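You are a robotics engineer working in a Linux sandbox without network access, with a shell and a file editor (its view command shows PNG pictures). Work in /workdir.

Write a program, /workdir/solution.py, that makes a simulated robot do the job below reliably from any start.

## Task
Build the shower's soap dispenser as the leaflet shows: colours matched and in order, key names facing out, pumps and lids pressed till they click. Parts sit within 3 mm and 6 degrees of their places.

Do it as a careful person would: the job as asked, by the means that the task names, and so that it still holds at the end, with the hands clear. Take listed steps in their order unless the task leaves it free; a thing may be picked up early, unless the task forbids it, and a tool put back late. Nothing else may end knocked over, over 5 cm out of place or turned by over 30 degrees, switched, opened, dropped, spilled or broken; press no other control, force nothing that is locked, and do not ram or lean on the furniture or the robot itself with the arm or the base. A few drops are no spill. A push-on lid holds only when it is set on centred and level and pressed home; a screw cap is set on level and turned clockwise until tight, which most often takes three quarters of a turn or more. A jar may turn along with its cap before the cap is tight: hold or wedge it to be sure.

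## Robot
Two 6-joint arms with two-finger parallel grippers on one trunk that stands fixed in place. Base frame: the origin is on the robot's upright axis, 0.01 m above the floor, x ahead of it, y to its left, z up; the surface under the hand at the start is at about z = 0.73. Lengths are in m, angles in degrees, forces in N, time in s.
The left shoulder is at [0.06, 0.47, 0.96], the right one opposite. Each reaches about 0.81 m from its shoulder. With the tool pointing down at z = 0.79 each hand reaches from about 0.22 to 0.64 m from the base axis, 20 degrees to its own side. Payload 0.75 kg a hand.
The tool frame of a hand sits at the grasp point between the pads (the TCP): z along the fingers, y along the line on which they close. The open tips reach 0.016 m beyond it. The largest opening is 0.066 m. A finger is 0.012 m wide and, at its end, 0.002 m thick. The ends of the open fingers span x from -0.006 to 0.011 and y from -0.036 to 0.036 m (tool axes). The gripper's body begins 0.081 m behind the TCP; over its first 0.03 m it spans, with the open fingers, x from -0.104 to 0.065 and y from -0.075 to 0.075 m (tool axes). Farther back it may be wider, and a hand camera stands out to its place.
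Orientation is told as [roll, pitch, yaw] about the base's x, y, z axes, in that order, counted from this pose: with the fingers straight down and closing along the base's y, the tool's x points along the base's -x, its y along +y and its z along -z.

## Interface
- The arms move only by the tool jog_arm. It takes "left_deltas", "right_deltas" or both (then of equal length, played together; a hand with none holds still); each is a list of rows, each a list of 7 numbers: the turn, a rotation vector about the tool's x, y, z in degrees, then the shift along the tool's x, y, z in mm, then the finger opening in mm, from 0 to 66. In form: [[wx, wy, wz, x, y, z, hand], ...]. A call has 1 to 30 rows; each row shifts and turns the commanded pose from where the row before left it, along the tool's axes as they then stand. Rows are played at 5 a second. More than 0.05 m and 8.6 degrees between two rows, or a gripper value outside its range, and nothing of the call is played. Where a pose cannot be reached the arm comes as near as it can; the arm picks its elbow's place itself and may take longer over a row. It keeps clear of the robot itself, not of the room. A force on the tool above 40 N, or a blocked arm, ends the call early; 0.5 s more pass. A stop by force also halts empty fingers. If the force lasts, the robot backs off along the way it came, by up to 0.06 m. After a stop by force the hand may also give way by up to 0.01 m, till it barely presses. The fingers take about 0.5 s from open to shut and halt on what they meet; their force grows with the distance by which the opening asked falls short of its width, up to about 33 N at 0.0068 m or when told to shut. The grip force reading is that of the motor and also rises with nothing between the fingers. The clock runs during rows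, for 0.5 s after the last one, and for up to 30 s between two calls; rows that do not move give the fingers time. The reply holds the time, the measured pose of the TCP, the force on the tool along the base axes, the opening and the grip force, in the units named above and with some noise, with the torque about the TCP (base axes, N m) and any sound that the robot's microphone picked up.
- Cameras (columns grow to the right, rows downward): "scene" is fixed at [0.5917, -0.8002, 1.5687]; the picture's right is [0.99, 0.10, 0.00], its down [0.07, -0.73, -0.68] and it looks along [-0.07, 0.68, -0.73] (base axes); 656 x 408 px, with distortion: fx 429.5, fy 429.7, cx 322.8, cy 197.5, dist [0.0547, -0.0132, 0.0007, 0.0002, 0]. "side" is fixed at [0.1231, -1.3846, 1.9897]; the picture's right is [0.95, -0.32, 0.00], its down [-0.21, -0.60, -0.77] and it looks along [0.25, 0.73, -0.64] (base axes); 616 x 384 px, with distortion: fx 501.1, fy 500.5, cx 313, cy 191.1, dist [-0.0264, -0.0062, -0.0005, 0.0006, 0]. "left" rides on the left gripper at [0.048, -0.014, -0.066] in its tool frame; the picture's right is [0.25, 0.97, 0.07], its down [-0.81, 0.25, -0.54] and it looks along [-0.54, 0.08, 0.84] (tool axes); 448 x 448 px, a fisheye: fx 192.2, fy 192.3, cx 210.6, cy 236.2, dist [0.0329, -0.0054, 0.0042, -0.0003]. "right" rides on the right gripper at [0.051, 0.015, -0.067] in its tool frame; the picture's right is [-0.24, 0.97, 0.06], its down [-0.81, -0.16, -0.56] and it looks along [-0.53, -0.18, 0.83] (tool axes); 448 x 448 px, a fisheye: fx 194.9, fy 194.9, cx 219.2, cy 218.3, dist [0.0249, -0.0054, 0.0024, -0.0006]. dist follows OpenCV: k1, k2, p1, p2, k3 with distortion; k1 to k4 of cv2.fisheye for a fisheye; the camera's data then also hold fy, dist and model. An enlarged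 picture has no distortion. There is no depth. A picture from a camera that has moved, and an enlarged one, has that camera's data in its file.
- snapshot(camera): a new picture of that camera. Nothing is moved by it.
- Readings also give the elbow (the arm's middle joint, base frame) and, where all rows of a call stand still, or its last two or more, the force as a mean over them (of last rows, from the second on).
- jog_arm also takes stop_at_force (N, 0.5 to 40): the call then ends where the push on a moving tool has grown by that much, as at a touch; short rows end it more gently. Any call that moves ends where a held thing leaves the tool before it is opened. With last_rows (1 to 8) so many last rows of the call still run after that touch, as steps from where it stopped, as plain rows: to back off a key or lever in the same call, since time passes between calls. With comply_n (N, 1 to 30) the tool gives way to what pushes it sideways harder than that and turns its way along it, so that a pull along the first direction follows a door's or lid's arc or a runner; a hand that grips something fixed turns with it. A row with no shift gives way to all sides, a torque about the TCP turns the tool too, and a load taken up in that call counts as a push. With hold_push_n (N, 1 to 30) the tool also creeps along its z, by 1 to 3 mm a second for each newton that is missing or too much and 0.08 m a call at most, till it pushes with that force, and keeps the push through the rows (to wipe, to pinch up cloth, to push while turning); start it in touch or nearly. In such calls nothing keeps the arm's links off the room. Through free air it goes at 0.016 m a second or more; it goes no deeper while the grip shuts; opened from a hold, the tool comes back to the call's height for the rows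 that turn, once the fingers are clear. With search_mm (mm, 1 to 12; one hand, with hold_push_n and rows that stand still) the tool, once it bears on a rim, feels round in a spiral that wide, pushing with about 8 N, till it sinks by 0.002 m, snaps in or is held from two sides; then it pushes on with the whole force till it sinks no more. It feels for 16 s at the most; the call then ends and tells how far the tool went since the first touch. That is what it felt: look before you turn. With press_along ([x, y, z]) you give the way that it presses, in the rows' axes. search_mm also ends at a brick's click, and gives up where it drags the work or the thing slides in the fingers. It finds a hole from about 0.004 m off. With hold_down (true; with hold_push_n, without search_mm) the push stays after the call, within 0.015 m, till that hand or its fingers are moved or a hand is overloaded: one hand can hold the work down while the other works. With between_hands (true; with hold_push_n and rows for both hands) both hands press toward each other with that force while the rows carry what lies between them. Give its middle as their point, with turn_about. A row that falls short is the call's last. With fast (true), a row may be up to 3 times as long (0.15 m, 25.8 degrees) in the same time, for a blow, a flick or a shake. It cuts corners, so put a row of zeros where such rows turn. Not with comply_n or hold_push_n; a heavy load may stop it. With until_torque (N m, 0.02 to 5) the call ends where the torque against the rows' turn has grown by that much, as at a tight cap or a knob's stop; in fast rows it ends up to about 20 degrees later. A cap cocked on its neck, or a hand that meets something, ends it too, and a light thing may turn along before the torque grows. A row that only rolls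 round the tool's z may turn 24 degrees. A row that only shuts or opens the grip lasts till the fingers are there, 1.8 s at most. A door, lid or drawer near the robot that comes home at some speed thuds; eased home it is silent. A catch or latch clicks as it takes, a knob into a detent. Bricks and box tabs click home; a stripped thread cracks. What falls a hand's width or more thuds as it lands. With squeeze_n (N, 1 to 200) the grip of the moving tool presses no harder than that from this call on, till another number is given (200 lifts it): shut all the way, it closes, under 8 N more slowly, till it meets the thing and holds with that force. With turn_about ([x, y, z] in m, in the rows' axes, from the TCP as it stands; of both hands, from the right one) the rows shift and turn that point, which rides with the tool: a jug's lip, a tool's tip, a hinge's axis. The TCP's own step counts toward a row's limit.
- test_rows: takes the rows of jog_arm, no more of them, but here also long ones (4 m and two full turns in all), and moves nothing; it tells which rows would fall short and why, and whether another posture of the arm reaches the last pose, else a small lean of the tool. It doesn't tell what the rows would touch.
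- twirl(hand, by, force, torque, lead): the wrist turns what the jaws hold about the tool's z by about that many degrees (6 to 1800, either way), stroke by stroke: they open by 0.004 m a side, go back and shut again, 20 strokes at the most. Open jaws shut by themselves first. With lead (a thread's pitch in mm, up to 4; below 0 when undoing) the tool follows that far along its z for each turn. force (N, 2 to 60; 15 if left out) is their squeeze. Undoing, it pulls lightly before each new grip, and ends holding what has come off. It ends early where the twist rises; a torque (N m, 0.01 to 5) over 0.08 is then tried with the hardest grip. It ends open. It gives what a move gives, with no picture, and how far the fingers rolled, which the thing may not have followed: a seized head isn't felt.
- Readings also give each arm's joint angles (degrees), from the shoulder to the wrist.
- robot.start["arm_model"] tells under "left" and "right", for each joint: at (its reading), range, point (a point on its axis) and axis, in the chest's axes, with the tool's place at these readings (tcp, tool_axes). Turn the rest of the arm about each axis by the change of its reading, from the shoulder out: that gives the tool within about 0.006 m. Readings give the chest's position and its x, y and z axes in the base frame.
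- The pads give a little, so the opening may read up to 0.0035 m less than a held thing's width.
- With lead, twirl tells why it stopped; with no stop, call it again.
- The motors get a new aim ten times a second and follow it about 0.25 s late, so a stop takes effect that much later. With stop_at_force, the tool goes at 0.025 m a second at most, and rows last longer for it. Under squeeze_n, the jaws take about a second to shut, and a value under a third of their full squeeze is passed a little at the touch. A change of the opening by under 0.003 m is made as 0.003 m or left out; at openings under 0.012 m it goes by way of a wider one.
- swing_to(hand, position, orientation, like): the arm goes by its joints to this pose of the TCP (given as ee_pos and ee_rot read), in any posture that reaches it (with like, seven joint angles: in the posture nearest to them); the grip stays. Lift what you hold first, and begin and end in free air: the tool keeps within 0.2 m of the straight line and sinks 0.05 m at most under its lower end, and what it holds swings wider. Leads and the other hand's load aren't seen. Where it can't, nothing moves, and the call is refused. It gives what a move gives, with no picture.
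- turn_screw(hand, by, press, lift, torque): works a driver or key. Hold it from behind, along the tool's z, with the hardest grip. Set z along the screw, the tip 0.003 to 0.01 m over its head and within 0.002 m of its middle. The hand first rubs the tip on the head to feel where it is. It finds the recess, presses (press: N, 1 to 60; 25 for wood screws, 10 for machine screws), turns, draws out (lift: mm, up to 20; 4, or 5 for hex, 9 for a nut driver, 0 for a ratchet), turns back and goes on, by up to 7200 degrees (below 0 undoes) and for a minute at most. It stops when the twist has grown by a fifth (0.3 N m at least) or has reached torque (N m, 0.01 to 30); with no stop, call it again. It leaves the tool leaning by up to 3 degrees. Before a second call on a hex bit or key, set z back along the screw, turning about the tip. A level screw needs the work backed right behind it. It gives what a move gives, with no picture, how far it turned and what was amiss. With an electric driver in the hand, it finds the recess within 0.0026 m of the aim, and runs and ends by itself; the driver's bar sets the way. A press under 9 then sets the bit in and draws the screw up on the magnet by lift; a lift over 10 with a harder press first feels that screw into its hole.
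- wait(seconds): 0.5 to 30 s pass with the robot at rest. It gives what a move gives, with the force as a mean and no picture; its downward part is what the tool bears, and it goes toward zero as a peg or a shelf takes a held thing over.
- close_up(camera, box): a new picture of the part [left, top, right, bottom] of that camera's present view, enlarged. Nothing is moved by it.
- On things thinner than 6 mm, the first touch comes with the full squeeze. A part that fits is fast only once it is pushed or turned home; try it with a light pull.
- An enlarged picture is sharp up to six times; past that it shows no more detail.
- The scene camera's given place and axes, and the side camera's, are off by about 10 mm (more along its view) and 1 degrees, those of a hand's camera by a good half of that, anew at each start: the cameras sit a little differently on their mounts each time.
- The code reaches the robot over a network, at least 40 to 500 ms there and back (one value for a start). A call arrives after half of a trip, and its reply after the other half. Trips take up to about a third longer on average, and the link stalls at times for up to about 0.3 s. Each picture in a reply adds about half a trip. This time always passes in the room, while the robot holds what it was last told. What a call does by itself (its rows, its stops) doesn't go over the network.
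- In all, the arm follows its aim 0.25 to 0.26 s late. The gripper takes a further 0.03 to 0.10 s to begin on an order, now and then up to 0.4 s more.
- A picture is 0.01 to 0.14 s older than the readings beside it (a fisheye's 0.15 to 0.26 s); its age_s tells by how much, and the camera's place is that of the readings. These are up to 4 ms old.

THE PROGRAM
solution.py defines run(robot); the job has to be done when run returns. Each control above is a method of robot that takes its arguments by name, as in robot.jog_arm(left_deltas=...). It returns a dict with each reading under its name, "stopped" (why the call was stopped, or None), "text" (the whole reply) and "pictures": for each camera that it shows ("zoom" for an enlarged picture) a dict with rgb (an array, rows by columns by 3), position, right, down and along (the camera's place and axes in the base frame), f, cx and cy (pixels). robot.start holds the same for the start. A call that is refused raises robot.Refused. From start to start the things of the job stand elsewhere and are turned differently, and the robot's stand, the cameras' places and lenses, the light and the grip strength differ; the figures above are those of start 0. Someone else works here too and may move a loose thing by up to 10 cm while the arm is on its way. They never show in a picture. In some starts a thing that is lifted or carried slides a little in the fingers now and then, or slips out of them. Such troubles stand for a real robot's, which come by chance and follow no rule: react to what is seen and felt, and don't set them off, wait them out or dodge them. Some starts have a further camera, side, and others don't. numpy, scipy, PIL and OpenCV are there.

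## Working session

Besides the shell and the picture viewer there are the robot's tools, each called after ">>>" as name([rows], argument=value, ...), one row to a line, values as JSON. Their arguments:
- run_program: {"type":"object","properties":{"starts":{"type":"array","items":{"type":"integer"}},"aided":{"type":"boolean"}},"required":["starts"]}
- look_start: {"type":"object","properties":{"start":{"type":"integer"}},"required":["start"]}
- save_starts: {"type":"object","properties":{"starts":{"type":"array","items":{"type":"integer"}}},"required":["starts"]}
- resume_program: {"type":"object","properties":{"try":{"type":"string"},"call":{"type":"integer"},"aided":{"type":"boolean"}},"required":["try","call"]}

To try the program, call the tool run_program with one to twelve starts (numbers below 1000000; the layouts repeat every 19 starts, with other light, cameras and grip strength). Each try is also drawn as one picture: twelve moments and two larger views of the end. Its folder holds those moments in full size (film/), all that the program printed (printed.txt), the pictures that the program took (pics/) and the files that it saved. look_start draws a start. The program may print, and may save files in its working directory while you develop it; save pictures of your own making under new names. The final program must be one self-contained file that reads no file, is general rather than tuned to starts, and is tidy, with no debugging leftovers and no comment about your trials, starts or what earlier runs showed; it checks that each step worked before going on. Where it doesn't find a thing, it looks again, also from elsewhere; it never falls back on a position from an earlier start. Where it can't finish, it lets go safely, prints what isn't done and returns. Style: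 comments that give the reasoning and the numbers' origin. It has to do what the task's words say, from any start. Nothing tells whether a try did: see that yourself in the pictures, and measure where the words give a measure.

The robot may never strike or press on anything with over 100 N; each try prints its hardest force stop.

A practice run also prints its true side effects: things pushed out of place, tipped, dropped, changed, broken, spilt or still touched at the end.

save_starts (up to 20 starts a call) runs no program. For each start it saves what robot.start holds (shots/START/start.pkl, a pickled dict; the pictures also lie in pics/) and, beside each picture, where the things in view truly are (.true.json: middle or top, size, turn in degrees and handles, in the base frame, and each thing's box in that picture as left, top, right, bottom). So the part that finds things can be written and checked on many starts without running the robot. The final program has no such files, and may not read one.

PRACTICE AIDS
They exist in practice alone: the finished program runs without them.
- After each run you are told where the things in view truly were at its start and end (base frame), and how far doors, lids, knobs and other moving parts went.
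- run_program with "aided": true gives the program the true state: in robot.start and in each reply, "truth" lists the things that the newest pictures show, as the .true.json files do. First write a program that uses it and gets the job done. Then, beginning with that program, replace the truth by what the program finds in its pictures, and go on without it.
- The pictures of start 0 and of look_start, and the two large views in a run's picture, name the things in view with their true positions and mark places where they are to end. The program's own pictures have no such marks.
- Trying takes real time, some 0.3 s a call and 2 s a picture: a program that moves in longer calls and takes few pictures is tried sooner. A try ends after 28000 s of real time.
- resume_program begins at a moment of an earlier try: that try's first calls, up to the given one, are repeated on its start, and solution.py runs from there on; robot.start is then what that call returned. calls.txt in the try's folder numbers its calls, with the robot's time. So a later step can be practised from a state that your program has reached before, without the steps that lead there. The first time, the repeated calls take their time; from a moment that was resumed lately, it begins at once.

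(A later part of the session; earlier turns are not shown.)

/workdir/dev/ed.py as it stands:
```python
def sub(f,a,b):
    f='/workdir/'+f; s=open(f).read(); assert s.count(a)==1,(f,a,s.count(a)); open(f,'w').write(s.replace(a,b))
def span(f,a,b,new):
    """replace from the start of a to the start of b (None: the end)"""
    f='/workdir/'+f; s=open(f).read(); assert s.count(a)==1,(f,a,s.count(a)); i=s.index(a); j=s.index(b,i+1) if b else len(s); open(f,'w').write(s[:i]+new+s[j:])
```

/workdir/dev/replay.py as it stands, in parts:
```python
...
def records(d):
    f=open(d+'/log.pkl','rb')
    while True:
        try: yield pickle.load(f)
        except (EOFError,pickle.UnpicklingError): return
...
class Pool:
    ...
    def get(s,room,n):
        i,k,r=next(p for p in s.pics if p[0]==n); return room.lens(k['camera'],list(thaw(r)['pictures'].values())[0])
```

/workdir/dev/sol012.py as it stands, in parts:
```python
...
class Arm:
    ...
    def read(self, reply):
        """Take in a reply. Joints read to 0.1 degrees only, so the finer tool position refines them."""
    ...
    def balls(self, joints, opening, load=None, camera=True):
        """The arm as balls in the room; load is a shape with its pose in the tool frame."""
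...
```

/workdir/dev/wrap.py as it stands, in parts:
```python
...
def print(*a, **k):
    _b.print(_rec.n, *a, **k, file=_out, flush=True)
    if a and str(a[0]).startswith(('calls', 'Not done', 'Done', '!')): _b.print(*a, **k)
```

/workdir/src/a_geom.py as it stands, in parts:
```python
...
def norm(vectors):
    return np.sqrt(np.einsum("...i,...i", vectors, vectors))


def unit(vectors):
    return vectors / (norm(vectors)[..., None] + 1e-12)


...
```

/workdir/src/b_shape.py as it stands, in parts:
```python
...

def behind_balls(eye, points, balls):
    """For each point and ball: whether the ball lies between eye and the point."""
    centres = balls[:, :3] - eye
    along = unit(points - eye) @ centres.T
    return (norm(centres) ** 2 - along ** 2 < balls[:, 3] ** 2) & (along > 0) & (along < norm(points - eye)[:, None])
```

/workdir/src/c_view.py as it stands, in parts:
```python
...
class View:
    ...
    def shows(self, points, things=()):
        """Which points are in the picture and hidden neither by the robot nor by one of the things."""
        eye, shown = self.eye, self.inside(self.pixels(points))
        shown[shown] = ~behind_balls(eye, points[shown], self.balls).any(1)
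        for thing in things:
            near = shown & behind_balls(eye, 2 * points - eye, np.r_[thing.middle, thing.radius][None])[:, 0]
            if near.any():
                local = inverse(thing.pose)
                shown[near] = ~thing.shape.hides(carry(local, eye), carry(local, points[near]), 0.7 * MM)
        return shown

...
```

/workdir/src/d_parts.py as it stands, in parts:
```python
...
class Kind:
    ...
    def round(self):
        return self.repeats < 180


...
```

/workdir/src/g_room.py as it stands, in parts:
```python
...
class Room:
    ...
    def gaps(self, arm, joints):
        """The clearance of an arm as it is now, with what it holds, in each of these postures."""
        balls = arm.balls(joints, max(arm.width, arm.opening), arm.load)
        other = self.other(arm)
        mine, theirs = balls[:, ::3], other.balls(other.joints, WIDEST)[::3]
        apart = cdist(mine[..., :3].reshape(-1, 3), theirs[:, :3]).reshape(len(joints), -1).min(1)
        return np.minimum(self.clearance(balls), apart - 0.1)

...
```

```bash
cd /workdir && cat dev/wrap.py dev/x2.py dev/replay.py dev/t18.py dev/t19.py dev/mk.sh dev/ed.py dev/v3.py dev/t14.py
```

```text
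# ---- dev wrapper
import pickle as _pk, time as _tm, traceback as _tb, io as _io, zlib as _zl
np.set_printoptions(suppress=True, linewidth=200)
class _Rec:
    def __init__(s, robot):
        s._r = robot; s.start = robot.start; s.Refused = robot.Refused; s._f = open('log.pkl', 'wb'); s._put('start', {}, robot.start); s.n = 0; s.wall = 0; s.truth = robot.start.get('truth'); s.clock = 0
    def _put(s, name, kw, r):
        if isinstance(r, dict):
            r = dict(r); r['pictures'] = {c: dict(p, rgb=cv2.imencode('.png', np.ascontiguousarray(p['rgb']), [cv2.IMWRITE_PNG_COMPRESSION, 1])[1]) for c, p in r.get('pictures', {}).items()}
        _pk.dump((name, kw, r), s._f); s._f.flush()
    def __getattr__(s, name):
        def call(**kw):
            t = _tm.time(); s.n += 1
            try: r = getattr(s._r, name)(**kw)
            except s.Refused as e:
                s._put(name, kw, str(e)); print('REFUSED', name, e); raise
            s.wall += _tm.time() - t; s._put(name, kw, r); s.truth = r.get('truth') or s.truth; s.clock = r.get('clock', s.clock)
            return r
        return call
def keep(obj, robot, tag=''):
    class P(_pk.Pickler):
        def persistent_id(s, o):
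            if o is robot: return 'robot'
            if isinstance(o, Kind): return 'kind ' + o.name
            if isinstance(o, type) and globals().get(o.__name__) is o and o.__module__ == Kind.__module__: return 'class ' + o.__name__
    f = _io.BytesIO(); P(f).dump((obj, robot.start, robot.n)); open('state_%d%s.z' % (robot.n, tag), 'wb').write(_zl.compress(f.getvalue(), 1))
def restore(path, robot):
    class U(_pk.Unpickler):
        def persistent_load(s, k):
            if k == 'robot': return robot
            a, b = k.split()
            return next(x for x in KINDS if x.name == b) if a == 'kind' else globals()[b]
    obj, robot.start, robot.n = U(_io.BytesIO(_zl.decompress(open(path, 'rb').read()))).load()
    return obj
_run = run
def run(robot):
    global _rec
    _rec = r = _Rec(robot); t = _tm.time()
    try: _run(r)
    finally:
        import resource
        print('calls', r.n, 'wall %.0f in calls %.0f cpu %.0f clock %.0f MB %d' % (_tm.time() - t, r.wall, _tm.process_time(), r.clock, resource.getrusage(0).ru_maxrss / 1000))
import builtins as _b
_out = open('out.txt', 'w')
def print(*a, **k):
    _b.print(_rec.n, *a, **k, file=_out, flush=True)
    if a and str(a[0]).startswith(('calls', 'Not done', 'Done', '!')): _b.print(*a, **k)
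def survey(robot):
    room=Room(robot)
    for arm in room.arms.values(): room.park(arm)
    room.base=find_base(room)
    views=calibrate(room)+list(tour(room))
    views+=[room.take(c) for c in [*room.arms,*room.fixed]]
    learn_casts(room,views)
    room.order=read_leaflet(room,views)
    m=TableMap(room)
    for v in views: m.add(v)
    m.find_parts(False)
    return room,m
def run(robot):
    room,m=survey(robot)
    print('! scale',room.scale,'found',len(room.parts)); keep(room,robot)
    for t in robot.start['truth']:
        p=min(room.parts,key=lambda p:norm(p.middle-t['centre'])); print(t['name'],p,((p.middle-t['centre'])/MM).round(0),round((np.arctan2(p.pose[1,0],p.pose[0,0])/DEG-t['yaw']+180)%360-180) if p.kind.name in('key','pump','bar') else '',end='; ')
"""replay a recorded run offline: from replay import *; robot=Replay(dir)"""
import os
os.environ.update(OMP_NUM_THREADS="1",OPENBLAS_NUM_THREADS="1")
import pickle,cv2,numpy as np,glob,os,sys
from util import sheet,save
def records(d):
    f=open(d+'/log.pkl','rb')
    while True:
        try: yield pickle.load(f)
        except (EOFError,pickle.UnpicklingError): return
def thaw(r):
    if isinstance(r,dict): r=dict(r,pictures={c:dict(p,rgb=cv2.imdecode(p['rgb'],1)) for c,p in r['pictures'].items()})
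    return r
class End(BaseException): pass
class Replay:
    class Refused(Exception): pass
    def __init__(s,d,stop=None):
        s.it=records(d); s.start=thaw(next(s.it)[2]); s.n=0; s.stop=stop; s.truth=s.start.get('truth'); s.clock=0
    def __getattr__(s,name):
        if name.startswith('__'): raise AttributeError(name)
        def call(**kw):
            if s.n==s.stop: raise End('stop')
            try: n,k,r=next(s.it)
            except StopIteration: raise End('end of log')
            s.n+=1
            if n!=name or k.get('camera')!=kw.get('camera'): raise End(f'diverged at {s.n}: {name} {kw.get("camera")} vs {n} {k.get("camera")}')
            if isinstance(r,str): raise s.Refused(r)
            s.truth=r.get('truth') or s.truth; s.clock=r.get('clock',s.clock)
            return thaw(r)
        return call
def source(): return ''.join(open(f).read() for f in sorted(glob.glob('/workdir/src/*.py')))
def load_src(g,text=None):
    p='/tmp/src_%d.py'%os.getpid(); text=text or source(); open(p,'w').write(text); exec(compile(text,p,'exec'),g)
def draw(view,ss,up=1):
    im=cv2.resize(view.rgb,None,fx=up,fy=up,interpolation=cv2.INTER_CUBIC)
    for s in ss:
        if s.view is not view: continue
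        s.search(4); e,w=s.misfit(0)
        for p,k in zip(s.pixels,w): cv2.circle(im,tuple(int(v) for v in np.round(((p+.5)*up-.5)*16)),14,(0,255,0) if k>.2 else (255,0,0),-1,cv2.LINE_AA,4)
    return im
np.set_printoptions(suppress=True,linewidth=200)
def load_all(g):
    """src with keep/restore from the wrapper"""
    w=open('/workdir/dev/wrap.py').read(); load_src(g,source()+w[:w.index('_run = run')])
class Pool:
    """answers pictures from a log by the nearest box (arms stand still)"""
    class Refused(Exception): pass
    def __init__(s,d,first,last=10**6):
        s.pics=[(i,k,r) for i,(n,k,r) in enumerate(records(d)) if first<=i<=last and n in('close_up','snapshot')]; s.n=0
    def close_up(s,camera,box):
        c=[(abs(np.subtract(k['box'],box)).sum(),i,r) for i,k,r in s.pics if k['camera']==camera and 'box' in k]
        if c and min(c)[0]<.8*(box[2]-box[0]): return thaw(min(c)[2])
        r=[r for i,k,r in s.pics if k['camera']==camera and 'box' not in k][-1]
        return dict(pictures=dict(zoom=thaw(r)['pictures'][camera]))
    def get(s,room,n):
        i,k,r=next(p for p in s.pics if p[0]==n); return room.lens(k['camera'],list(thaw(r)['pictures'].values())[0])
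# planner on all layouts from the truth
from replay import *
import time,json
load_all(globals())
class R:
    def snapshot(s,camera): return s.start
    def close_up(s,camera,box): return dict(pictures=dict(zoom=s.start['pictures'][camera]))
def layout(st):
    r=R(); r.start=pickle.load(open(f'shots/{st}/start.pkl','rb')); room=Room(r)
    T={(t['name'],*t['centre']):t for f in glob.glob(f'shots/{st}/pics/*.true.json') for t in json.load(open(f))['things']}.values()
    bar=next(t for t in T if 'bar' in t['name']); room.scale=bar['size'][0]/.266; room.table=bar['foot_top_z'][0]
    f=f'/tmp/base{st}.npy'
    if not os.path.exists(f):
        v=View(r.start['pictures']['scene']); sh=base_shape().scaled(room.scale); spots=lattice(.5,.1)+[.5,0,room.table]; spots=spots[abs(spots[:,0]-.5)<.15]
        B=[]
        for _,p in sweep([v],sh,(shift(spots)[:,None]@spin(EZ,np.arange(-130,-49,5)*DEG)).reshape(-1,4,4),lattice(.072,.005),.005)[:4]:
            b=Thing(sh,p,(0,0,5),(20,20,0)); s=Sighting(v,b); fit([s],[b.place]); B.append((quality([s]),b.pose))
        np.save(f,max(B,key=lambda x:x[0])[1])
    room.base=Thing(base_shape().scaled(room.scale),np.load(f)); room.shapes={n:s.scaled(room.scale) for n,s in part_shapes().items()}
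    room.leaflet=Thing(leaflet_shape(),room.base.pose@shift([.24,.24,0])@LEAN); room.fence=Thing(Shape().box((-800,-900,0),(-660,600,900)),room.base.pose)
    for t in T:
        k=next(k for k in KINDS if k.name==t['name'].split()[-1]); sh=room.shapes[k.name]
        room.parts.append(Part(k,t['name'].split()[0] if len(k.colours)>1 else k.colours[0],sh,shift([*t['centre'][:2],room.table])@spin(EZ,(t['yaw']-90*(k.name=='pump'))*DEG)@resting_poses(k,sh,k.tumbles[:1],360)[0]))
    return room
if __name__=='__main__':
  import builtins
  for st in map(int,sys.argv[1:]):
    room=layout(st); t=time.process_time(); o=[]
    print=lambda *a: o.append(f'{a[1].kind.name[:2]}{a[5][0].upper()}{a[7]}:{a[2]}'+('x%d'%a[4] if a[4]>1 else ''))
    for k in KINDS:
        for i,p in enumerate([p for p in room.parts if p.kind is k]):
            s=seat_of(room,k,0 if k.name=='bar' else SOAPS.index(p.colour)-1 if p.colour in SOAPS else i-1)
            c,m=plan(room,p,s)
            if not m: o.append('NONE:'+str(p))
            p.believe(s)
    builtins.print(st,'%.0fs'%(time.process_time()-t),*o)
from t18 import *
import t18
t18.print=lambda *a:0
def diag(room,p,pose):
    grips,widths=grasps(room,p.kind); o=''
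    d=min(norm((pose[:3,3]-a.shoulder[:3,3])[:2]) for a in room.arms.values()); o+='d%.3f '%d
    for arm in room.arms.values():
        c,t=stances(room,arm,p,pose,grips,widths,True); e=stances(room,arm,p,pose,grips,widths)[0]
        ok=np.isfinite(c)
        if ok.any():
            o+=f'{arm.side[0]} ik{np.flatnonzero(ok).tolist()[:12]} ok{np.flatnonzero(np.isfinite(e)).tolist()[:12]} '.replace(', ',',')
            if not np.isfinite(e).any():
                i=c.argmin(); b=arm.balls(arm.solve(t[i]),min(widths[i]+SPARE,WIDEST))
                o+=str({n:round(g) for n,g in [('table',(b[:,2]-b[:,3]-room.table).min()*1000)]+[(str(x) if isinstance(x,Part) else 'base' if x is room.base else 'leaf' if x is room.leaflet else 'plat',(x.shape.distance(carry(inverse(x.pose),b[:,:3]))-b[:,3]).min()*1000) for x in room.things if x is not p] if g<1})
    return o
for st in map(int,sys.argv[1:]):
    room=layout(st)
    for k in KINDS:
        for i,p in enumerate([p for p in room.parts if p.kind is k]):
            s=seat_of(room,k,0 if k.name=='bar' else SOAPS.index(p.colour)-1 if p.colour in SOAPS else i-1)
            c,m=plan(room,p,s)
            if not m: print(st,p,'| pick',diag(room,p,p.pose),'| seat',diag(room,p,s))
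            p.believe(s)
#!/bin/bash
# mk.sh [extra run file]: dev build
cd /workdir; cat src/*.py $1 dev/wrap.py > solution.py; python3 -m pyflakes solution.py 2>/dev/null | grep -v redefinition; python3 -c "import ast;ast.parse(open('solution.py').read())"
def sub(f,a,b):
    f='/workdir/'+f; s=open(f).read(); assert s.count(a)==1,(f,a,s.count(a)); open(f,'w').write(s.replace(a,b))
def span(f,a,b,new):
    """replace from the start of a to the start of b (None: the end)"""
    f='/workdir/'+f; s=open(f).read(); assert s.count(a)==1,(f,a,s.count(a)); i=s.index(a); j=s.index(b,i+1) if b else len(s); open(f,'w').write(s[:i]+new+s[j:])
# v3.py run out cols n n n : sheet of the pictures of these calls
from replay import *
d,out,cols=sys.argv[1:4]; idx=[int(v) for v in sys.argv[4:]]
ims={}
for i,(n,k,r) in enumerate(records('runs/'+d)):
    if i in idx and isinstance(r,dict) and r['pictures']: ims[i]=(list(thaw(r)['pictures'].values())[0]['rgb'],k.get('camera'))
idx=[i for i in idx if i in ims]
sheet([ims[i][0] for i in idx],'pics/'+out+'.png',int(cols),[(i,ims[i][1]) for i in idx],size=(480,380))
# replay the survey up to the leaflet; keep (room, views)
from replay import *
load_all(globals())
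class Loose(Replay):
    def jog_arm(s,**kw):
        n,k,r=next(s.it); s.n+=1; assert n=='jog_arm',n
        while True:
            e=next(s.it)
            if e[0]=='jog_arm' and e[1].keys()==k.keys(): r=e[2]; s.n+=1
            else: s.it=itertools.chain([e],s.it); return r
Room.route=lambda s,arm,goal,room:[goal]
for d in sys.argv[1:]:
    robot=Loose('runs/'+d); room=Room(robot)
    for arm in room.arms.values(): room.park(arm)
    room.base=find_base(room); views=calibrate(room)+list(tour(room)); views+=[room.take(c) for c in [*room.arms,*room.fixed]]
    learn_casts(room,views); os.chdir('/tmp'); keep((room,views),robot,'_'+d); os.chdir('/workdir'); print(d,robot.n,room.scale,room.table)
```

View /workdir/start0/pics/000_scene.png

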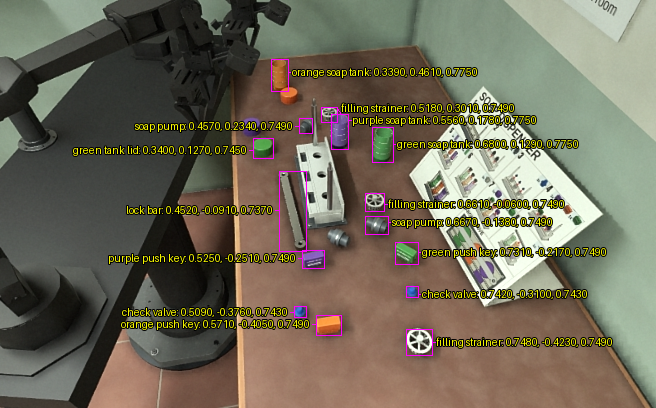

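```bash
cd /workdir && cat > /tmp/e.py <<'EOF'
exec(open('dev/ed.py').read())
span('src/b_shape.py','def behind_balls(',None,'''def behind_balls(eye, points, balls):
    """For each point: whether one of the balls lies between eye and it."""
    centres, hidden = balls[:, :3] - eye, []
    least = np.sqrt((norm(centres) ** 2 - balls[:, 3] ** 2).clip(0))
    for rays in np.array_split(points - eye, len(points) // 1000 + 1):
        along = unit(rays) @ centres.T
        hidden.append(((along > least) & (along < norm(rays)[:, None])).any(1))
    return np.concatenate(hidden)
''')
sub('src/c_view.py','~behind_balls(eye, points[shown], self.balls).any(1)','~behind_balls(eye, points[shown], self.balls)')
sub('src/c_view.py','np.r_[thing.middle, thing.radius][None])[:, 0]','np.r_[thing.middle, thing.radius][None])')
sub('src/g_room.py','''        apart = cdist(mine[..., :3].reshape(-1, 3), theirs[:, :3]).reshape(len(joints), -1).min(1)
''','''        apart = KDTree(theirs[:, :3]).query(mine[..., :3], distance_upper_bound=0.15)[0].min(1)
''')
EOF
python3 /tmp/e.py && dev/mk.sh dev/x2.py && free -m && df -h /workdir | tail -1 && du -sh runs
```

```text
               total        used        free      shared  buff/cache   available
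Mem:            3984         362        3249          13         594        3622
Swap:              0           0           0
/dev/vda        252G  2.7G   79G   4% /
1.1G	runs
```

>>> run_program(starts=[0,1,2,4,5,6,7], aided=true)

```text
start 0: the program ran to its end; ended at 257 s after 127 calls; force stops 0; side effects: none; picture: runs/015_start0/film.png
truly, at the start (base frame, m): check valve middle [0.509, -0.376, 0.743], turned 137.0 degrees; green push key middle [0.731, -0.217, 0.749], turned -32.0 degrees; green soap tank middle [0.68, 0.129, 0.775], turned 11.0 degrees; filling strainer middle [0.661, -0.06, 0.749], turned -77.0 degrees; check valve middle [0.478, 0.133, 0.743], turned 5.0 degrees; orange push key middle [0.571, -0.405, 0.749], turned -166.0 degrees; orange soap tank middle [0.339, 0.461, 0.775], turned -77.0 degrees; filling strainer middle [0.518, 0.301, 0.749], turned 22.0 degrees; check valve middle [0.742, -0.31, 0.743], turned 40.0 degrees; purple push key middle [0.525, -0.251, 0.749], turned 19.0 degrees; purple soap tank middle [0.556, 0.178, 0.775], turned 2.0 degrees; filling strainer middle [0.748, -0.423, 0.749], turned -36.0 degrees; lock bar middle [0.452, -0.091, 0.737], turned -72.0 degrees; soap pump middle [0.457, 0.234, 0.749], turned -122.0 degrees; green tank lid middle [0.34, 0.127, 0.745], turned -88.0 degrees; soap pump middle [0.667, -0.138, 0.749], turned 157.0 degrees
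truly, at the end (base frame, m): check valve middle [0.509, -0.376, 0.743], turned 137.0 degrees; green push key middle [0.731, -0.217, 0.749], turned -32.0 degrees; green soap tank middle [0.68, 0.129, 0.775], turned 11.0 degrees; filling strainer middle [0.661, -0.06, 0.749], turned -77.0 degrees; check valve middle [0.478, 0.133, 0.743], turned 5.0 degrees; orange push key middle [0.571, -0.405, 0.749], turned -166.0 degrees; orange soap tank middle [0.339, 0.461, 0.775], turned -77.0 degrees; filling strainer middle [0.518, 0.301, 0.749], turned 22.0 degrees; check valve middle [0.742, -0.31, 0.743], turned 40.0 degrees; purple push key middle [0.525, -0.251, 0.749], turned 19.0 degrees; purple soap tank middle [0.556, 0.178, 0.775], turned 2.0 degrees; filling strainer middle [0.748, -0.423, 0.749], turned -36.0 degrees; lock bar middle [0.452, -0.091, 0.737], turned -72.0 degrees; soap pump middle [0.457, 0.234, 0.749], turned -122.0 degrees; green tank lid middle [0.34, 0.127, 0.745], turned -88.0 degrees; soap pump middle [0.667, -0.138, 0.749], turned 157.0 degrees
! scale 0.9944008382370121 found 19
calls 127 wall 240 in calls 184 cpu 39 clock 225 MB 255

start 1: the program crashed; ended at 75 s after 30 calls; force stops 0; side effects: none; picture: runs/015_start1/film.png
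truly, at the start (base frame, m): check valve middle [0.327, -0.052, 0.758], turned -176.0 degrees; green push key middle [0.329, 0.534, 0.764], turned -4.0 degrees; green soap tank middle [0.356, 0.692, 0.79], turned 151.0 degrees; filling strainer middle [0.442, 0.15, 0.764], turned 60.0 degrees; check valve middle [0.43, 0.069, 0.758], turned -33.0 degrees; orange push key middle [0.303, 0.1, 0.764], turned -124.0 degrees; orange soap tank middle [0.623, 0.353, 0.79], turned 110.0 degrees; filling strainer middle [0.564, 0.305, 0.764], turned -165.0 degrees; check valve middle [0.525, 0.268, 0.758], turned -115.0 degrees; purple push key middle [0.559, 0.445, 0.764], turned 165.0 degrees; purple soap tank middle [0.271, 0.575, 0.79], turned 39.0 degrees; filling strainer middle [0.368, 0.142, 0.764], turned -42.0 degrees; lock bar middle [0.302, 0.304, 0.752], turned 109.0 degrees; soap pump middle [0.532, 0.027, 0.764], turned 25.0 degrees; green tank lid middle [0.584, 0.677, 0.76], turned 122.0 degrees; soap pump middle [0.285, 0.667, 0.764], turned -7.0 degrees
truly, at the end (base frame, m): check valve middle [0.327, -0.052, 0.758], turned -176.0 degrees; green push key middle [0.329, 0.534, 0.764], turned -4.0 degrees; green soap tank middle [0.356, 0.692, 0.79], turned 151.0 degrees; filling strainer middle [0.442, 0.15, 0.764], turned 60.0 degrees; check valve middle [0.43, 0.069, 0.758], turned -33.0 degrees; orange push key middle [0.303, 0.1, 0.764], turned -124.0 degrees; orange soap tank middle [0.623, 0.353, 0.79], turned 110.0 degrees; filling strainer middle [0.564, 0.305, 0.764], turned -165.0 degrees; check valve middle [0.525, 0.268, 0.758], turned -115.0 degrees; purple push key middle [0.559, 0.445, 0.764], turned 165.0 degrees; purple soap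 tank middle [0.271, 0.575, 0.79], turned 39.0 degrees; filling strainer middle [0.368, 0.142, 0.764], turned -42.0 degrees; lock bar middle [0.302, 0.304, 0.752], turned 109.0 degrees; soap pump middle [0.532, 0.027, 0.764], turned 25.0 degrees; green tank lid middle [0.584, 0.677, 0.76], turned 122.0 degrees; soap pump middle [0.285, 0.667, 0.764], turned -7.0 degrees
calls 30 wall 59 in calls 49 cpu 7 clock 74 MB 180
Traceback (most recent call last):
  File "solution.py", line 1461, in run
    try: _run(r)
         ~~~~^^^
  File "solution.py", line 1417, in run
    room,m=survey(robot)
           ~~~~~~^^^^^^^
  File "solution.py", line 1408, in survey
    views=calibrate(room)+list(tour(room))
          ~~~~~~~~~^^^^^^
  File "solution.py", line 1084, in calibrate
    room.travel(arm, visited[-1])
    ~~~~~~~~~~~^^^^^^^^^^^^^^^^^^
  File "solution.py", line 992, in travel
    return arm.follow(rows)
           ~~~~~~~~~~^^^^^^
  File "solution.py", line 818, in follow
    self.command(aims + aims[-1:])      # the still row lets the fisheye's late picture catch up
    ~~~~~~~~~~~~^^^^^^^^^^^^^^^^^^
  File "solution.py", line 784, in command
    reply = self.robot.jog_arm(**{f"{self.side}_deltas": rows[first:first + 30]}, **options)
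  File "solution.py", line 1436, in call
    try: r = getattr(s._r, name)(**kw)
             ~~~~~~~~~~~~~~~~~~~^^^^^^
Refused: row 1 steps farther than a row can; nothing moved

start 2: the program ran to its end; ended at 284 s after 139 calls; force stops 0; side effects: none; picture: runs/015_start2/film.png
truly, at the start (base frame, m): check valve middle [0.299, -0.26, 0.753], turned -173.0 degrees; green push key middle [0.428, -0.353, 0.76], turned 79.0 degrees; green soap tank middle [0.36, 0.263, 0.787], turned -119.0 degrees; filling strainer middle [0.536, 0.025, 0.759], turned 42.0 degrees; check valve middle [0.415, -0.19, 0.753], turned 46.0 degrees; orange push key middle [0.574, -0.067, 0.76], turned 147.0 degrees; orange soap tank middle [0.405, 0.414, 0.787], turned 65.0 degrees; filling strainer middle [0.533, -0.165, 0.759], turned -23.0 degrees; check valve middle [0.643, -0.382, 0.753], turned -80.0 degrees; purple push key middle [0.55, -0.345, 0.76], turned -49.0 degrees; purple soap tank middle [0.432, 0.313, 0.787], turned 174.0 degrees; filling strainer middle [0.588, 0.276, 0.759], turned -76.0 degrees; lock bar middle [0.355, 0.002, 0.747], turned -83.0 degrees; soap pump middle [0.509, 0.256, 0.76], turned 6.0 degrees; green tank lid middle [0.329, -0.378, 0.755], turned 88.0 degrees; soap pump middle [0.437, -0.246, 0.76], turned -89.0 degrees
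truly, at the end (base frame, m): check valve middle [0.299, -0.26, 0.753], turned -173.0 degrees; green push key middle [0.428, -0.353, 0.76], turned 79.0 degrees; green soap tank middle [0.36, 0.263, 0.787], turned -119.0 degrees; filling strainer middle [0.536, 0.025, 0.759], turned 42.0 degrees; check valve middle [0.415, -0.19, 0.753], turned 46.0 degrees; orange push key middle [0.574, -0.067, 0.76], turned 147.0 degrees; orange soap tank middle [0.405, 0.414, 0.787], turned 65.0 degrees; filling strainer middle [0.533, -0.165, 0.759], turned -23.0 degrees; check valve middle [0.643, -0.382, 0.753], turned -80.0 degrees; purple push key middle [0.55, -0.345, 0.76], turned -49.0 degrees; purple soap tank middle [0.432, 0.313, 0.787], turned 174.0 degrees; filling strainer middle [0.588, 0.276, 0.759], turned -76.0 degrees; lock bar middle [0.355, 0.002, 0.747], turned -83.0 degrees; soap pump middle [0.509, 0.256, 0.76], turned 6.0 degrees; green tank lid middle [0.329, -0.378, 0.755], turned 88.0 degrees; soap pump middle [0.437, -0.246, 0.76], turned -89.0 degrees
! scale 1.025142868829858 found 16
calls 139 wall 253 in calls 196 cpu 39 clock 241 MB 246

start 4: the program ran to its end; ended at 255 s after 126 calls; force stops 0; side effects: none; picture: runs/015_start4/film.png
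truly, at the start (base frame, m): check valve middle [0.579, -0.364, 0.748], turned -167.0 degrees; green push key middle [0.684, 0.327, 0.754], turned 129.0 degrees; green soap tank middle [0.446, 0.347, 0.78], turned -147.0 degrees; filling strainer middle [0.777, 0.461, 0.754], turned 7.0 degrees; check valve middle [0.413, 0.126, 0.748], turned 73.0 degrees; orange push key middle [0.469, -0.075, 0.754], turned -40.0 degrees; orange soap tank middle [0.477, 0.56, 0.78], turned 76.0 degrees; filling strainer middle [0.408, -0.245, 0.754], turned -12.0 degrees; check valve middle [0.689, 0.543, 0.748], turned 62.0 degrees; purple push key middle [0.566, -0.053, 0.754], turned 137.0 degrees; purple soap tank middle [0.615, 0.045, 0.78], turned 160.0 degrees; filling strainer middle [0.622, -0.138, 0.754], turned 132.0 degrees; lock bar middle [0.321, 0.074, 0.742], turned -102.0 degrees; soap pump middle [0.577, 0.325, 0.754], turned -39.0 degrees; green tank lid middle [0.504, 0.385, 0.75], turned -99.0 degrees; soap pump middle [0.41, -0.324, 0.754], turned -174.0 degrees
truly, at the end (base frame, m): check valve middle [0.579, -0.364, 0.748], turned -167.0 degrees; green push key middle [0.684, 0.327, 0.754], turned 129.0 degrees; green soap tank middle [0.446, 0.347, 0.78], turned -147.0 degrees; filling strainer middle [0.777, 0.461, 0.754], turned 7.0 degrees; check valve middle [0.413, 0.126, 0.748], turned 73.0 degrees; orange push key middle [0.469, -0.075, 0.754], turned -40.0 degrees; orange soap tank middle [0.477, 0.56, 0.78], turned 76.0 degrees; filling strainer middle [0.408, -0.245, 0.754], turned -12.0 degrees; check valve middle [0.689, 0.543, 0.748], turned 62.0 degrees; purple push key middle [0.566, -0.053, 0.754], turned 137.0 degrees; purple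 soap tank middle [0.615, 0.045, 0.78], turned 160.0 degrees; filling strainer middle [0.622, -0.138, 0.754], turned 132.0 degrees; lock bar middle [0.321, 0.074, 0.742], turned -102.0 degrees; soap pump middle [0.577, 0.325, 0.754], turned -39.0 degrees; green tank lid middle [0.504, 0.385, 0.75], turned -99.0 degrees; soap pump middle [0.41, -0.324, 0.754], turned -174.0 degrees
! scale 0.9693308523654944 found 18
calls 126 wall 231 in calls 180 cpu 32 clock 226 MB 250

start 5: the program ran to its end; ended at 379 s after 145 calls; force stops 0; side effects: none; picture: runs/015_start5/film.png
truly, at the start (base frame, m): check valve middle [0.653, -0.195, 0.746], turned 71.0 degrees; green push key middle [0.639, 0.208, 0.753], turned -112.0 degrees; green soap tank middle [0.557, 0.016, 0.779], turned -36.0 degrees; filling strainer middle [0.446, 0.178, 0.752], turned -45.0 degrees; check valve middle [0.358, -0.35, 0.746], turned 84.0 degrees; orange push key middle [0.605, -0.476, 0.753], turned 63.0 degrees; orange soap tank middle [0.339, 0.161, 0.779], turned 83.0 degrees; filling strainer middle [0.61, -0.049, 0.752], turned -67.0 degrees; check valve middle [0.516, 0.139, 0.746], turned -59.0 degrees; purple push key middle [0.492, -0.533, 0.753], turned 121.0 degrees; purple soap tank middle [0.497, 0.388, 0.779], turned -78.0 degrees; filling strainer middle [0.614, -0.142, 0.752], turned 172.0 degrees; lock bar middle [0.33, -0.012, 0.741], turned -115.0 degrees; soap pump middle [0.287, 0.293, 0.753], turned -121.0 degrees; green tank lid middle [0.412, -0.49, 0.748], turned 169.0 degrees; soap pump middle [0.435, -0.43, 0.753], turned 170.0 degrees
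truly, at the end (base frame, m): check valve middle [0.653, -0.195, 0.746], turned 71.0 degrees; green push key middle [0.639, 0.208, 0.753], turned -112.0 degrees; green soap tank middle [0.557, 0.016, 0.779], turned -36.0 degrees; filling strainer middle [0.446, 0.178, 0.752], turned -45.0 degrees; check valve middle [0.358, -0.35, 0.746], turned 84.0 degrees; orange push key middle [0.605, -0.476, 0.753], turned 63.0 degrees; orange soap tank middle [0.339, 0.161, 0.779], turned 83.0 degrees; filling strainer middle [0.61, -0.049, 0.752], turned -67.0 degrees; check valve middle [0.516, 0.139, 0.746], turned -59.0 degrees; purple push key middle [0.492, -0.533, 0.753], turned 121.0 degrees; purple soap tank middle [0.497, 0.388, 0.779], turned -78.0 degrees; filling strainer middle [0.614, -0.142, 0.752], turned 172.0 degrees; lock bar middle [0.33, -0.012, 0.741], turned -115.0 degrees; soap pump middle [0.287, 0.293, 0.753], turned -121.0 degrees; green tank lid middle [0.412, -0.49, 0.748], turned 169.0 degrees; soap pump middle [0.435, -0.43, 0.753], turned 170.0 degrees
! scale 0.9929483525446834 found 11
calls 145 wall 411 in calls 236 cpu 149 clock 238 MB 251

start 6: the program ran to its end; ended at 264 s after 127 calls; force stops 0; side effects: none; picture: runs/015_start6/film.png
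truly, at the start (base frame, m): check valve middle [0.323, 0.225, 0.751], turned -108.0 degrees; green push key middle [0.501, -0.363, 0.758], turned 142.0 degrees; green soap tank middle [0.554, 0.189, 0.783], turned 91.0 degrees; filling strainer middle [0.418, 0.105, 0.757], turned 115.0 degrees; check valve middle [0.394, -0.315, 0.751], turned -33.0 degrees; orange push key middle [0.319, -0.483, 0.758], turned 176.0 degrees; orange soap tank middle [0.629, 0.053, 0.783], turned 179.0 degrees; filling strainer middle [0.518, -0.539, 0.757], turned 131.0 degrees; check valve middle [0.404, 0.334, 0.751], turned 42.0 degrees; purple push key middle [0.557, -0.437, 0.758], turned -110.0 degrees; purple soap tank middle [0.627, -0.076, 0.783], turned 171.0 degrees; filling strainer middle [0.556, 0.371, 0.757], turned -85.0 degrees; lock bar middle [0.37, -0.102, 0.746], turned 90.0 degrees; soap pump middle [0.584, -0.326, 0.758], turned -79.0 degrees; green tank lid middle [0.476, -0.228, 0.753], turned 54.0 degrees; soap pump middle [0.487, -0.484, 0.758], turned -8.0 degrees
truly, at the end (base frame, m): check valve middle [0.323, 0.225, 0.751], turned -108.0 degrees; green push key middle [0.501, -0.363, 0.758], turned 142.0 degrees; green soap tank middle [0.554, 0.189, 0.783], turned 91.0 degrees; filling strainer middle [0.418, 0.105, 0.757], turned 115.0 degrees; check valve middle [0.394, -0.315, 0.751], turned -33.0 degrees; orange push key middle [0.319, -0.483, 0.758], turned 176.0 degrees; orange soap tank middle [0.629, 0.053, 0.783], turned 179.0 degrees; filling strainer middle [0.518, -0.539, 0.757], turned 131.0 degrees; check valve middle [0.404, 0.334, 0.751], turned 42.0 degrees; purple push key middle [0.557, -0.437, 0.758], turned -110.0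 degrees; purple soap tank middle [0.627, -0.076, 0.783], turned 171.0 degrees; filling strainer middle [0.556, 0.371, 0.757], turned -85.0 degrees; lock bar middle [0.37, -0.102, 0.746], turned 90.0 degrees; soap pump middle [0.584, -0.326, 0.758], turned -79.0 degrees; green tank lid middle [0.476, -0.228, 0.753], turned 54.0 degrees; soap pump middle [0.487, -0.484, 0.758], turned -8.0 degrees
! scale 0.9721815927084818 found 18
calls 127 wall 234 in calls 182 cpu 33 clock 235 MB 253

start 7: the program ran to its end; ended at 267 s after 133 calls; force stops 0; side effects: none; picture: runs/015_start7/film.png
truly, at the start (base frame, m): check valve middle [0.345, 0.15, 0.758], turned 109.0 degrees; green push key middle [0.371, 0.034, 0.765], turned -70.0 degrees; green soap tank middle [0.535, 0.282, 0.79], turned -22.0 degrees; filling strainer middle [0.579, -0.152, 0.764], turned -21.0 degrees; check valve middle [0.302, -0.247, 0.758], turned -33.0 degrees; orange push key middle [0.631, 0.268, 0.765], turned -3.0 degrees; orange soap tank middle [0.536, 0.589, 0.79], turned -3.0 degrees; filling strainer middle [0.446, 0.475, 0.764], turned 149.0 degrees; check valve middle [0.345, 0.447, 0.758], turned 18.0 degrees; purple push key middle [0.515, -0.127, 0.765], turned -84.0 degrees; purple soap tank middle [0.715, 0.567, 0.79], turned -11.0 degrees; filling strainer middle [0.418, 0.073, 0.764], turned -65.0 degrees; lock bar middle [0.289, 0.216, 0.753], turned 82.0 degrees; soap pump middle [0.717, 0.411, 0.765], turned 135.0 degrees; green tank lid middle [0.325, -0.165, 0.76], turned -108.0 degrees; soap pump middle [0.532, 0.393, 0.765], turned -65.0 degrees
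truly, at the end (base frame, m): check valve middle [0.345, 0.15, 0.758], turned 109.0 degrees; green push key middle [0.371, 0.034, 0.765], turned -70.0 degrees; green soap tank middle [0.535, 0.282, 0.79], turned -22.0 degrees; filling strainer middle [0.579, -0.152, 0.764], turned -21.0 degrees; check valve middle [0.302, -0.247, 0.758], turned -33.0 degrees; orange push key middle [0.631, 0.268, 0.765], turned -3.0 degrees; orange soap tank middle [0.536, 0.589, 0.79], turned -3.0 degrees; filling strainer middle [0.446, 0.475, 0.764], turned 149.0 degrees; check valve middle [0.345, 0.447, 0.758], turned 18.0 degrees; purple push key middle [0.515, -0.127, 0.765], turned -84.0 degrees; purple soap tank middle [0.715, 0.567, 0.79], turned -11.0 degrees; filling strainer middle [0.418, 0.073, 0.764], turned -65.0 degrees; lock bar middle [0.289, 0.216, 0.753], turned 82.0 degrees; soap pump middle [0.717, 0.411, 0.765], turned 135.0 degrees; green tank lid middle [0.325, -0.165, 0.76], turned -108.0 degrees; soap pump middle [0.532, 0.393, 0.765], turned -65.0 degrees
! scale 0.9805242188932614 found 18
calls 133 wall 248 in calls 191 cpu 36 clock 237 MB 244
```

```bash
cd /workdir && for s in 2 4 6 7; do echo == $s; awk '/identify/{ if (match($0,/\[\(0\.[0-5]/) || $0 ~ /\[\]$/) print; next} /pale/{next} {print}' runs/015_start$s/out.txt | grep -v 'middle' | cut -c1-170 | grep -v "check valve"; done; echo == 5; cut -c1-150 runs/015_start5/out.txt | head -24; cat runs/015_start1/out.txt
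```

```text
== 2
6 base scene 0.84 1.0 [0.454 0.062 0.742]
89 leaflet 0.89 ['green', 'orange', 'purple'] [0.24  0.258 0.001] [ 0.003 -0.003  0.002  0.001  0.001  0.002  0.008]
103 identify grey 0.99 [ 0.534 -0.164  0.738] ['right', 'scene'] [(0.0, 'strainer', 0)]
105 identify grey 0.8 [ 0.507 -0.178  0.738] ['right', 'scene'] [(0.0, 'strainer', 0)]
107 identify grey 0.53 [0.424 0.325 0.738] ['left', 'side'] [(0.0, 'strainer', 0)]
109 identify grey 0.54 [0.446 0.303 0.738] ['left', 'scene'] [(0.31, 'strainer', 0)]
111 identify grey 0.4 [ 0.509 -0.146  0.738] ['right', 'scene'] [(0.0, 'strainer', 0)]
113 identify grey 0.29 [ 0.638 -0.394  0.738] ['scene', 'right'] [(0.1, 'strainer', 0)]
115 identify grey 0.36 [ 0.548 -0.192  0.738] ['right', 'scene'] [(0.0, 'strainer', 0)]
137 identify blue 0.99 [ 0.293 -0.261  0.738] ['scene', 'right'] [(0.0, 'valve', 0)]
139 identify blue 0.97 [ 0.638 -0.386  0.738] ['scene', 'right'] [(0.0, 'valve', 0)]
139 ! scale 1.025142868829858 found 16
== 4
6 base scene 0.9 1.0 [0.503 0.1   0.729]
88 leaflet 0.9 ['green', 'orange', 'purple'] [0.126 0.222 0.001] [ 0.003 -0.007  0.011 -0.001  0.001  0.002 -0.001]
124 identify blue 0.98 [0.682 0.539 0.731] ['left', 'side'] [(0.54, 'valve', 0)]
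126 ! scale 0.9693308523654944 found 18
== 6
6 base scene 0.9 1.0 [ 0.499 -0.05   0.737]
89 leaflet 0.89 ['green', 'orange', 'purple'] [0.201 0.246 0.003] [-0.001  0.001 -0.01  -0.001 -0.003  0.003  0.001]
114 identify orange 0.59 [0.621 0.027 0.737] ['scene'] [(0.33, 'tank', 0)]
115 identify orange 0.24 [0.616 0.067 0.737] ['scene'] [(0.33, 'tank', 0)]
127 ! scale 0.9721815927084818 found 18
== 7
6 base scene 0.85 1.0 [0.454 0.224 0.737]
10 lock left 0.58 [-0.8  3.1  1.   3.7 -5.6 20.1]
91 leaflet 0.88 ['green', 'orange', 'purple'] [0.243 0.232 0.002] [ 0.001  0.002 -0.012 -0.002 -0.002  0.003  0.008]
117 identify orange 0.72 [0.52  0.574 0.742] ['left', 'side'] [(0.0, 'tank', 0)]
119 identify orange 0.19 [0.552 0.576 0.742] ['left', 'side'] [(0.24, 'tank', 0)]
121 identify orange 0.75 [0.466 0.617 0.742] ['left', 'scene'] [(0.0, 'tank', 0)]
133 ! scale 0.9805242188932614 found 18
== 5
6 base scene 0.34 1.0 [ 0.76  -0.353  0.737]
7 base scene 0.34 1.0 [ 0.841 -0.352  0.74 ]
8 base scene 0.32 1.0 [ 0.84  -0.319  0.739]
10 base side 0.88 1.0 [ 0.463 -0.081  0.739]
93 leaflet 0.92 ['green', 'green', 'purple'] [0.246 0.233 0.001] [ 0.002 -0.001 -0.022  0.001 -0.003  0.002  0.004]
95 identify grey 0.99 [ 0.737 -0.12   0.731] ['right', 'scene'] [(0.38, 'bar', 93), (0.37, 'bar', 94), (0.36, 'pump', -174), (0.36, 'bar', 94), (0.35,
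97 identify grey 0.99 [ 0.75  -0.279  0.731] ['right', 'scene'] [(0.38, 'bar', 95), (0.38, 'bar', 93), (0.37, 'bar', 96), (0.35, 'bar', 102), (0.34, '
99 identify grey 0.99 [ 0.754 -0.09   0.731] ['scene', 'side'] [(0.37, 'bar', 94), (0.36, 'bar', 93), (0.34, 'bar', 96), (0.27, 'bar', 4), (0.24, 'pum
101 identify grey 0.99 [ 0.743 -0.248  0.731] ['right', 'scene'] [(0.41, 'bar', 96), (0.4, 'bar', 96), (0.39, 'bar', 93), (0.33, 'pump', -177), (0.33,
103 identify grey 0.99 [ 0.786 -0.086  0.731] ['scene', 'right'] [(0.28, 'pump', 16), (0.28, 'pump', 13), (0.27, 'pump', -42), (0.26, 'pump', -33), (0
105 identify grey 0.99 [ 0.734 -0.2    0.731] ['right', 'scene'] [(0.43, 'bar', 96), (0.42, 'bar', 93), (0.41, 'bar', 95), (0.39, 'pump', -179), (0.38
107 identify grey 0.98 [ 0.815 -0.28   0.731] ['scene', 'right'] [(0.42, 'bar', 95), (0.4, 'bar', 90), (0.33, 'bar', 95), (0.31, 'bar', 100), (0.3, 'p
109 identify grey 0.99 [ 0.732 -0.152  0.731] ['right', 'scene'] [(0.42, 'bar', 94), (0.41, 'bar', 94), (0.41, 'bar', 93), (0.4, 'bar', 94), (0.39, 'b
111 identify grey 0.98 [ 0.859 -0.319  0.731] ['scene', 'right'] [(0.39, 'bar', 93), (0.36, 'bar', 83), (0.36, 'bar', 81), (0.34, 'strainer', 0), (0.3
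113 identify grey 0.99 [ 0.839 -0.249  0.731] ['scene', 'right'] [(0.39, 'bar', 93), (0.39, 'bar', 91), (0.33, 'bar', 98), (0.29, 'pump', 177), (0.29,
115 identify grey 0.99 [ 0.779 -0.288  0.731] ['scene', 'right'] [(0.38, 'bar', 96), (0.38, 'bar', 92), (0.35, 'bar', 94), (0.35, 'bar', 89), (0.32, '
117 identify grey 0.98 [ 0.763 -0.471  0.731] ['scene', 'right'] [(0.53, 'bar', 93), (0.42, 'bar', 98), (0.39, 'bar', 102), (0.36, 'bar', 95), (0.34, 
119 identify grey 0.99 [ 0.812 -0.103  0.731] ['scene', 'right'] [(0.34, 'pump', -62), (0.32, 'pump', 104), (0.31, 'pump', -55), (0.31, 'pump', -58), 
121 identify green 0.91 [0.557 0.022 0.731] ['side', 'right'] [(0.85, 'tank', 0), (0.31, 'key', 152), (0.3, 'lid', 0), (0.3, 'key', 162), (0.3, 'key',
123 identify green 0.9 [ 0.423 -0.492  0.731] ['right', 'scene'] [(0.9, 'lid', 0), (0.24, 'key', 102), (0.24, 'key', 17), (0.23, 'key', 158), (0.21, '
125 identify green 0.94 [0.644 0.212 0.731] ['left', 'scene'] [(0.86, 'key', 68), (0.85, 'key', 68), (0.6, 'key', 60), (0.57, 'key', 76)]
125    pale green key left 1 0.6 0.51
127 identify orange 0.99 [ 0.61  -0.467  0.731] ['right', 'scene'] [(0.82, 'key', 61), (0.79, 'key', 61), (0.76, 'key', 61), (0.73, 'key', 63), (0.65,
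127    pale orange key right 1 0.61 0.0
7 base scene 0.85 1.0 [0.444 0.38  0.738]
28 lock left 0.0 [ -2.2  -3.1  -1.4  21.2 -15.3 -23.4]
30 REFUSED jog_arm row 1 steps farther than a row can; nothing moved
30 calls 30 wall 59 in calls 49 cpu 7 clock 74 MB 180
```

```bash
cd /workdir && cat > dev/v4.py <<'EOF'
# v4.py run first last : texts of calls
from replay import *
d=sys.argv[1]; a,b=map(int,sys.argv[2:4])
for i,(n,k,r) in enumerate(records('runs/'+d)):
    if a<=i<=b:
        kk={x:(v if 'deltas' not in x else (len(v),np.round(v[0],1).tolist(),np.round(np.sum(v,0)[:6],1).tolist())) for x,v in k.items()}
        if isinstance(r,str): print(i,n,kk,r); continue
        side='left' if 'left_deltas' in k or k.get('hand')=='left' else 'right'
        extra=[l for l in r['text'].split('\n') if l and not l.startswith(('left_','right_','chest','clock'))] if n not in('close_up','snapshot') else ''
        print(i,n,kk,*([r[side+'_'+x] for x in ('joint angles','wrist_force','grip_width','grip_force')] if side+'_ee_pos' in r else []),extra)
EOF
python3 dev/v4.py 015_start1 22 30; python3 dev/v3.py 015_start5 a1 3 5 6 92 93 91 90
```

```text
22 jog_arm {'left_deltas': (30, [2.4, -1.1, -3.2, 4.6, -0.8, 4.4, 66.0], [81.7, -2.1, -101.7, 48.2, 20.8, 53.5])} [-37.3, -8.1, 0.0, 133.7, 15.6, 107.7, 33.3] [3.0, 2.8, 0.0] 0.0659 0.1 ["left joints allow a turn about the tool's z of: [200.0, -140.0]"]
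23 jog_arm {'left_deltas': (26, [2.8, 1.2, -3.7, -1.8, 0.2, -1.2, 66.0], [53.5, 54.9, -92.6, -19.3, -47.5, -79.6])} [-101.4, -10.9, 0.0, 143.6, 40.7, 99.0, 94.7] [-0.6, 2.4, 0.4] 0.0659 0.1 ["left joints allow a turn about the tool's z of: [270.0, -80.0]"]
24 close_up {'camera': 'left', 'box': [167, 81, 300, 208]} 
25 snapshot {'camera': 'left'} 
26 jog_arm {'left_deltas': (30, [0.5, -1.0, 1.4, -0.4, 1.2, -0.3, 66.0], [-4.3, -138.8, 89.8, -49.9, 43.7, 100.0])} [-30.1, -16.1, 0.0, 143.9, 11.7, 94.9, 91.2] [5.5, -1.6, 1.7] 0.0659 0.1 ["left hand out of reach, approached as far as the arm can: row 19 (row 19: the arm would meet the robot's body; short by 0.002 m and 6.0 degrees)", "left joints allow a turn about the tool's z of: [0.0, 0.0]"]
27 jog_arm {'left_deltas': (19, [1.2, -4.3, 3.5, -0.0, -3.4, -3.9, 66.0], [34.9, -75.4, 59.9, -24.7, -118.5, -135.2])} [-29.7, -16.2, 0.0, 143.9, 11.6, 94.9, 91.2] [4.2, -2.6, 2.5] 0.0659 0.0 ["left hand out of reach, approached as far as the arm can: row 1 (row 1: the arm would meet the robot's body; short by 0.005 m and 5.0 degrees)", "left joints allow a turn about the tool's z of: [0.0, 0.0]"]
28 snapshot {'camera': 'left'} 
29 snapshot {'camera': 'left'} 
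30 jog_arm {'left_deltas': (30, [-38.9, 112.4, -123.9, 130.0, 102.0, 36.0, 66.0], [-30.8, 57.1, 0.7, 47.9, 22.5, 31.2])} row 1 steps farther than a row can; nothing moved
```

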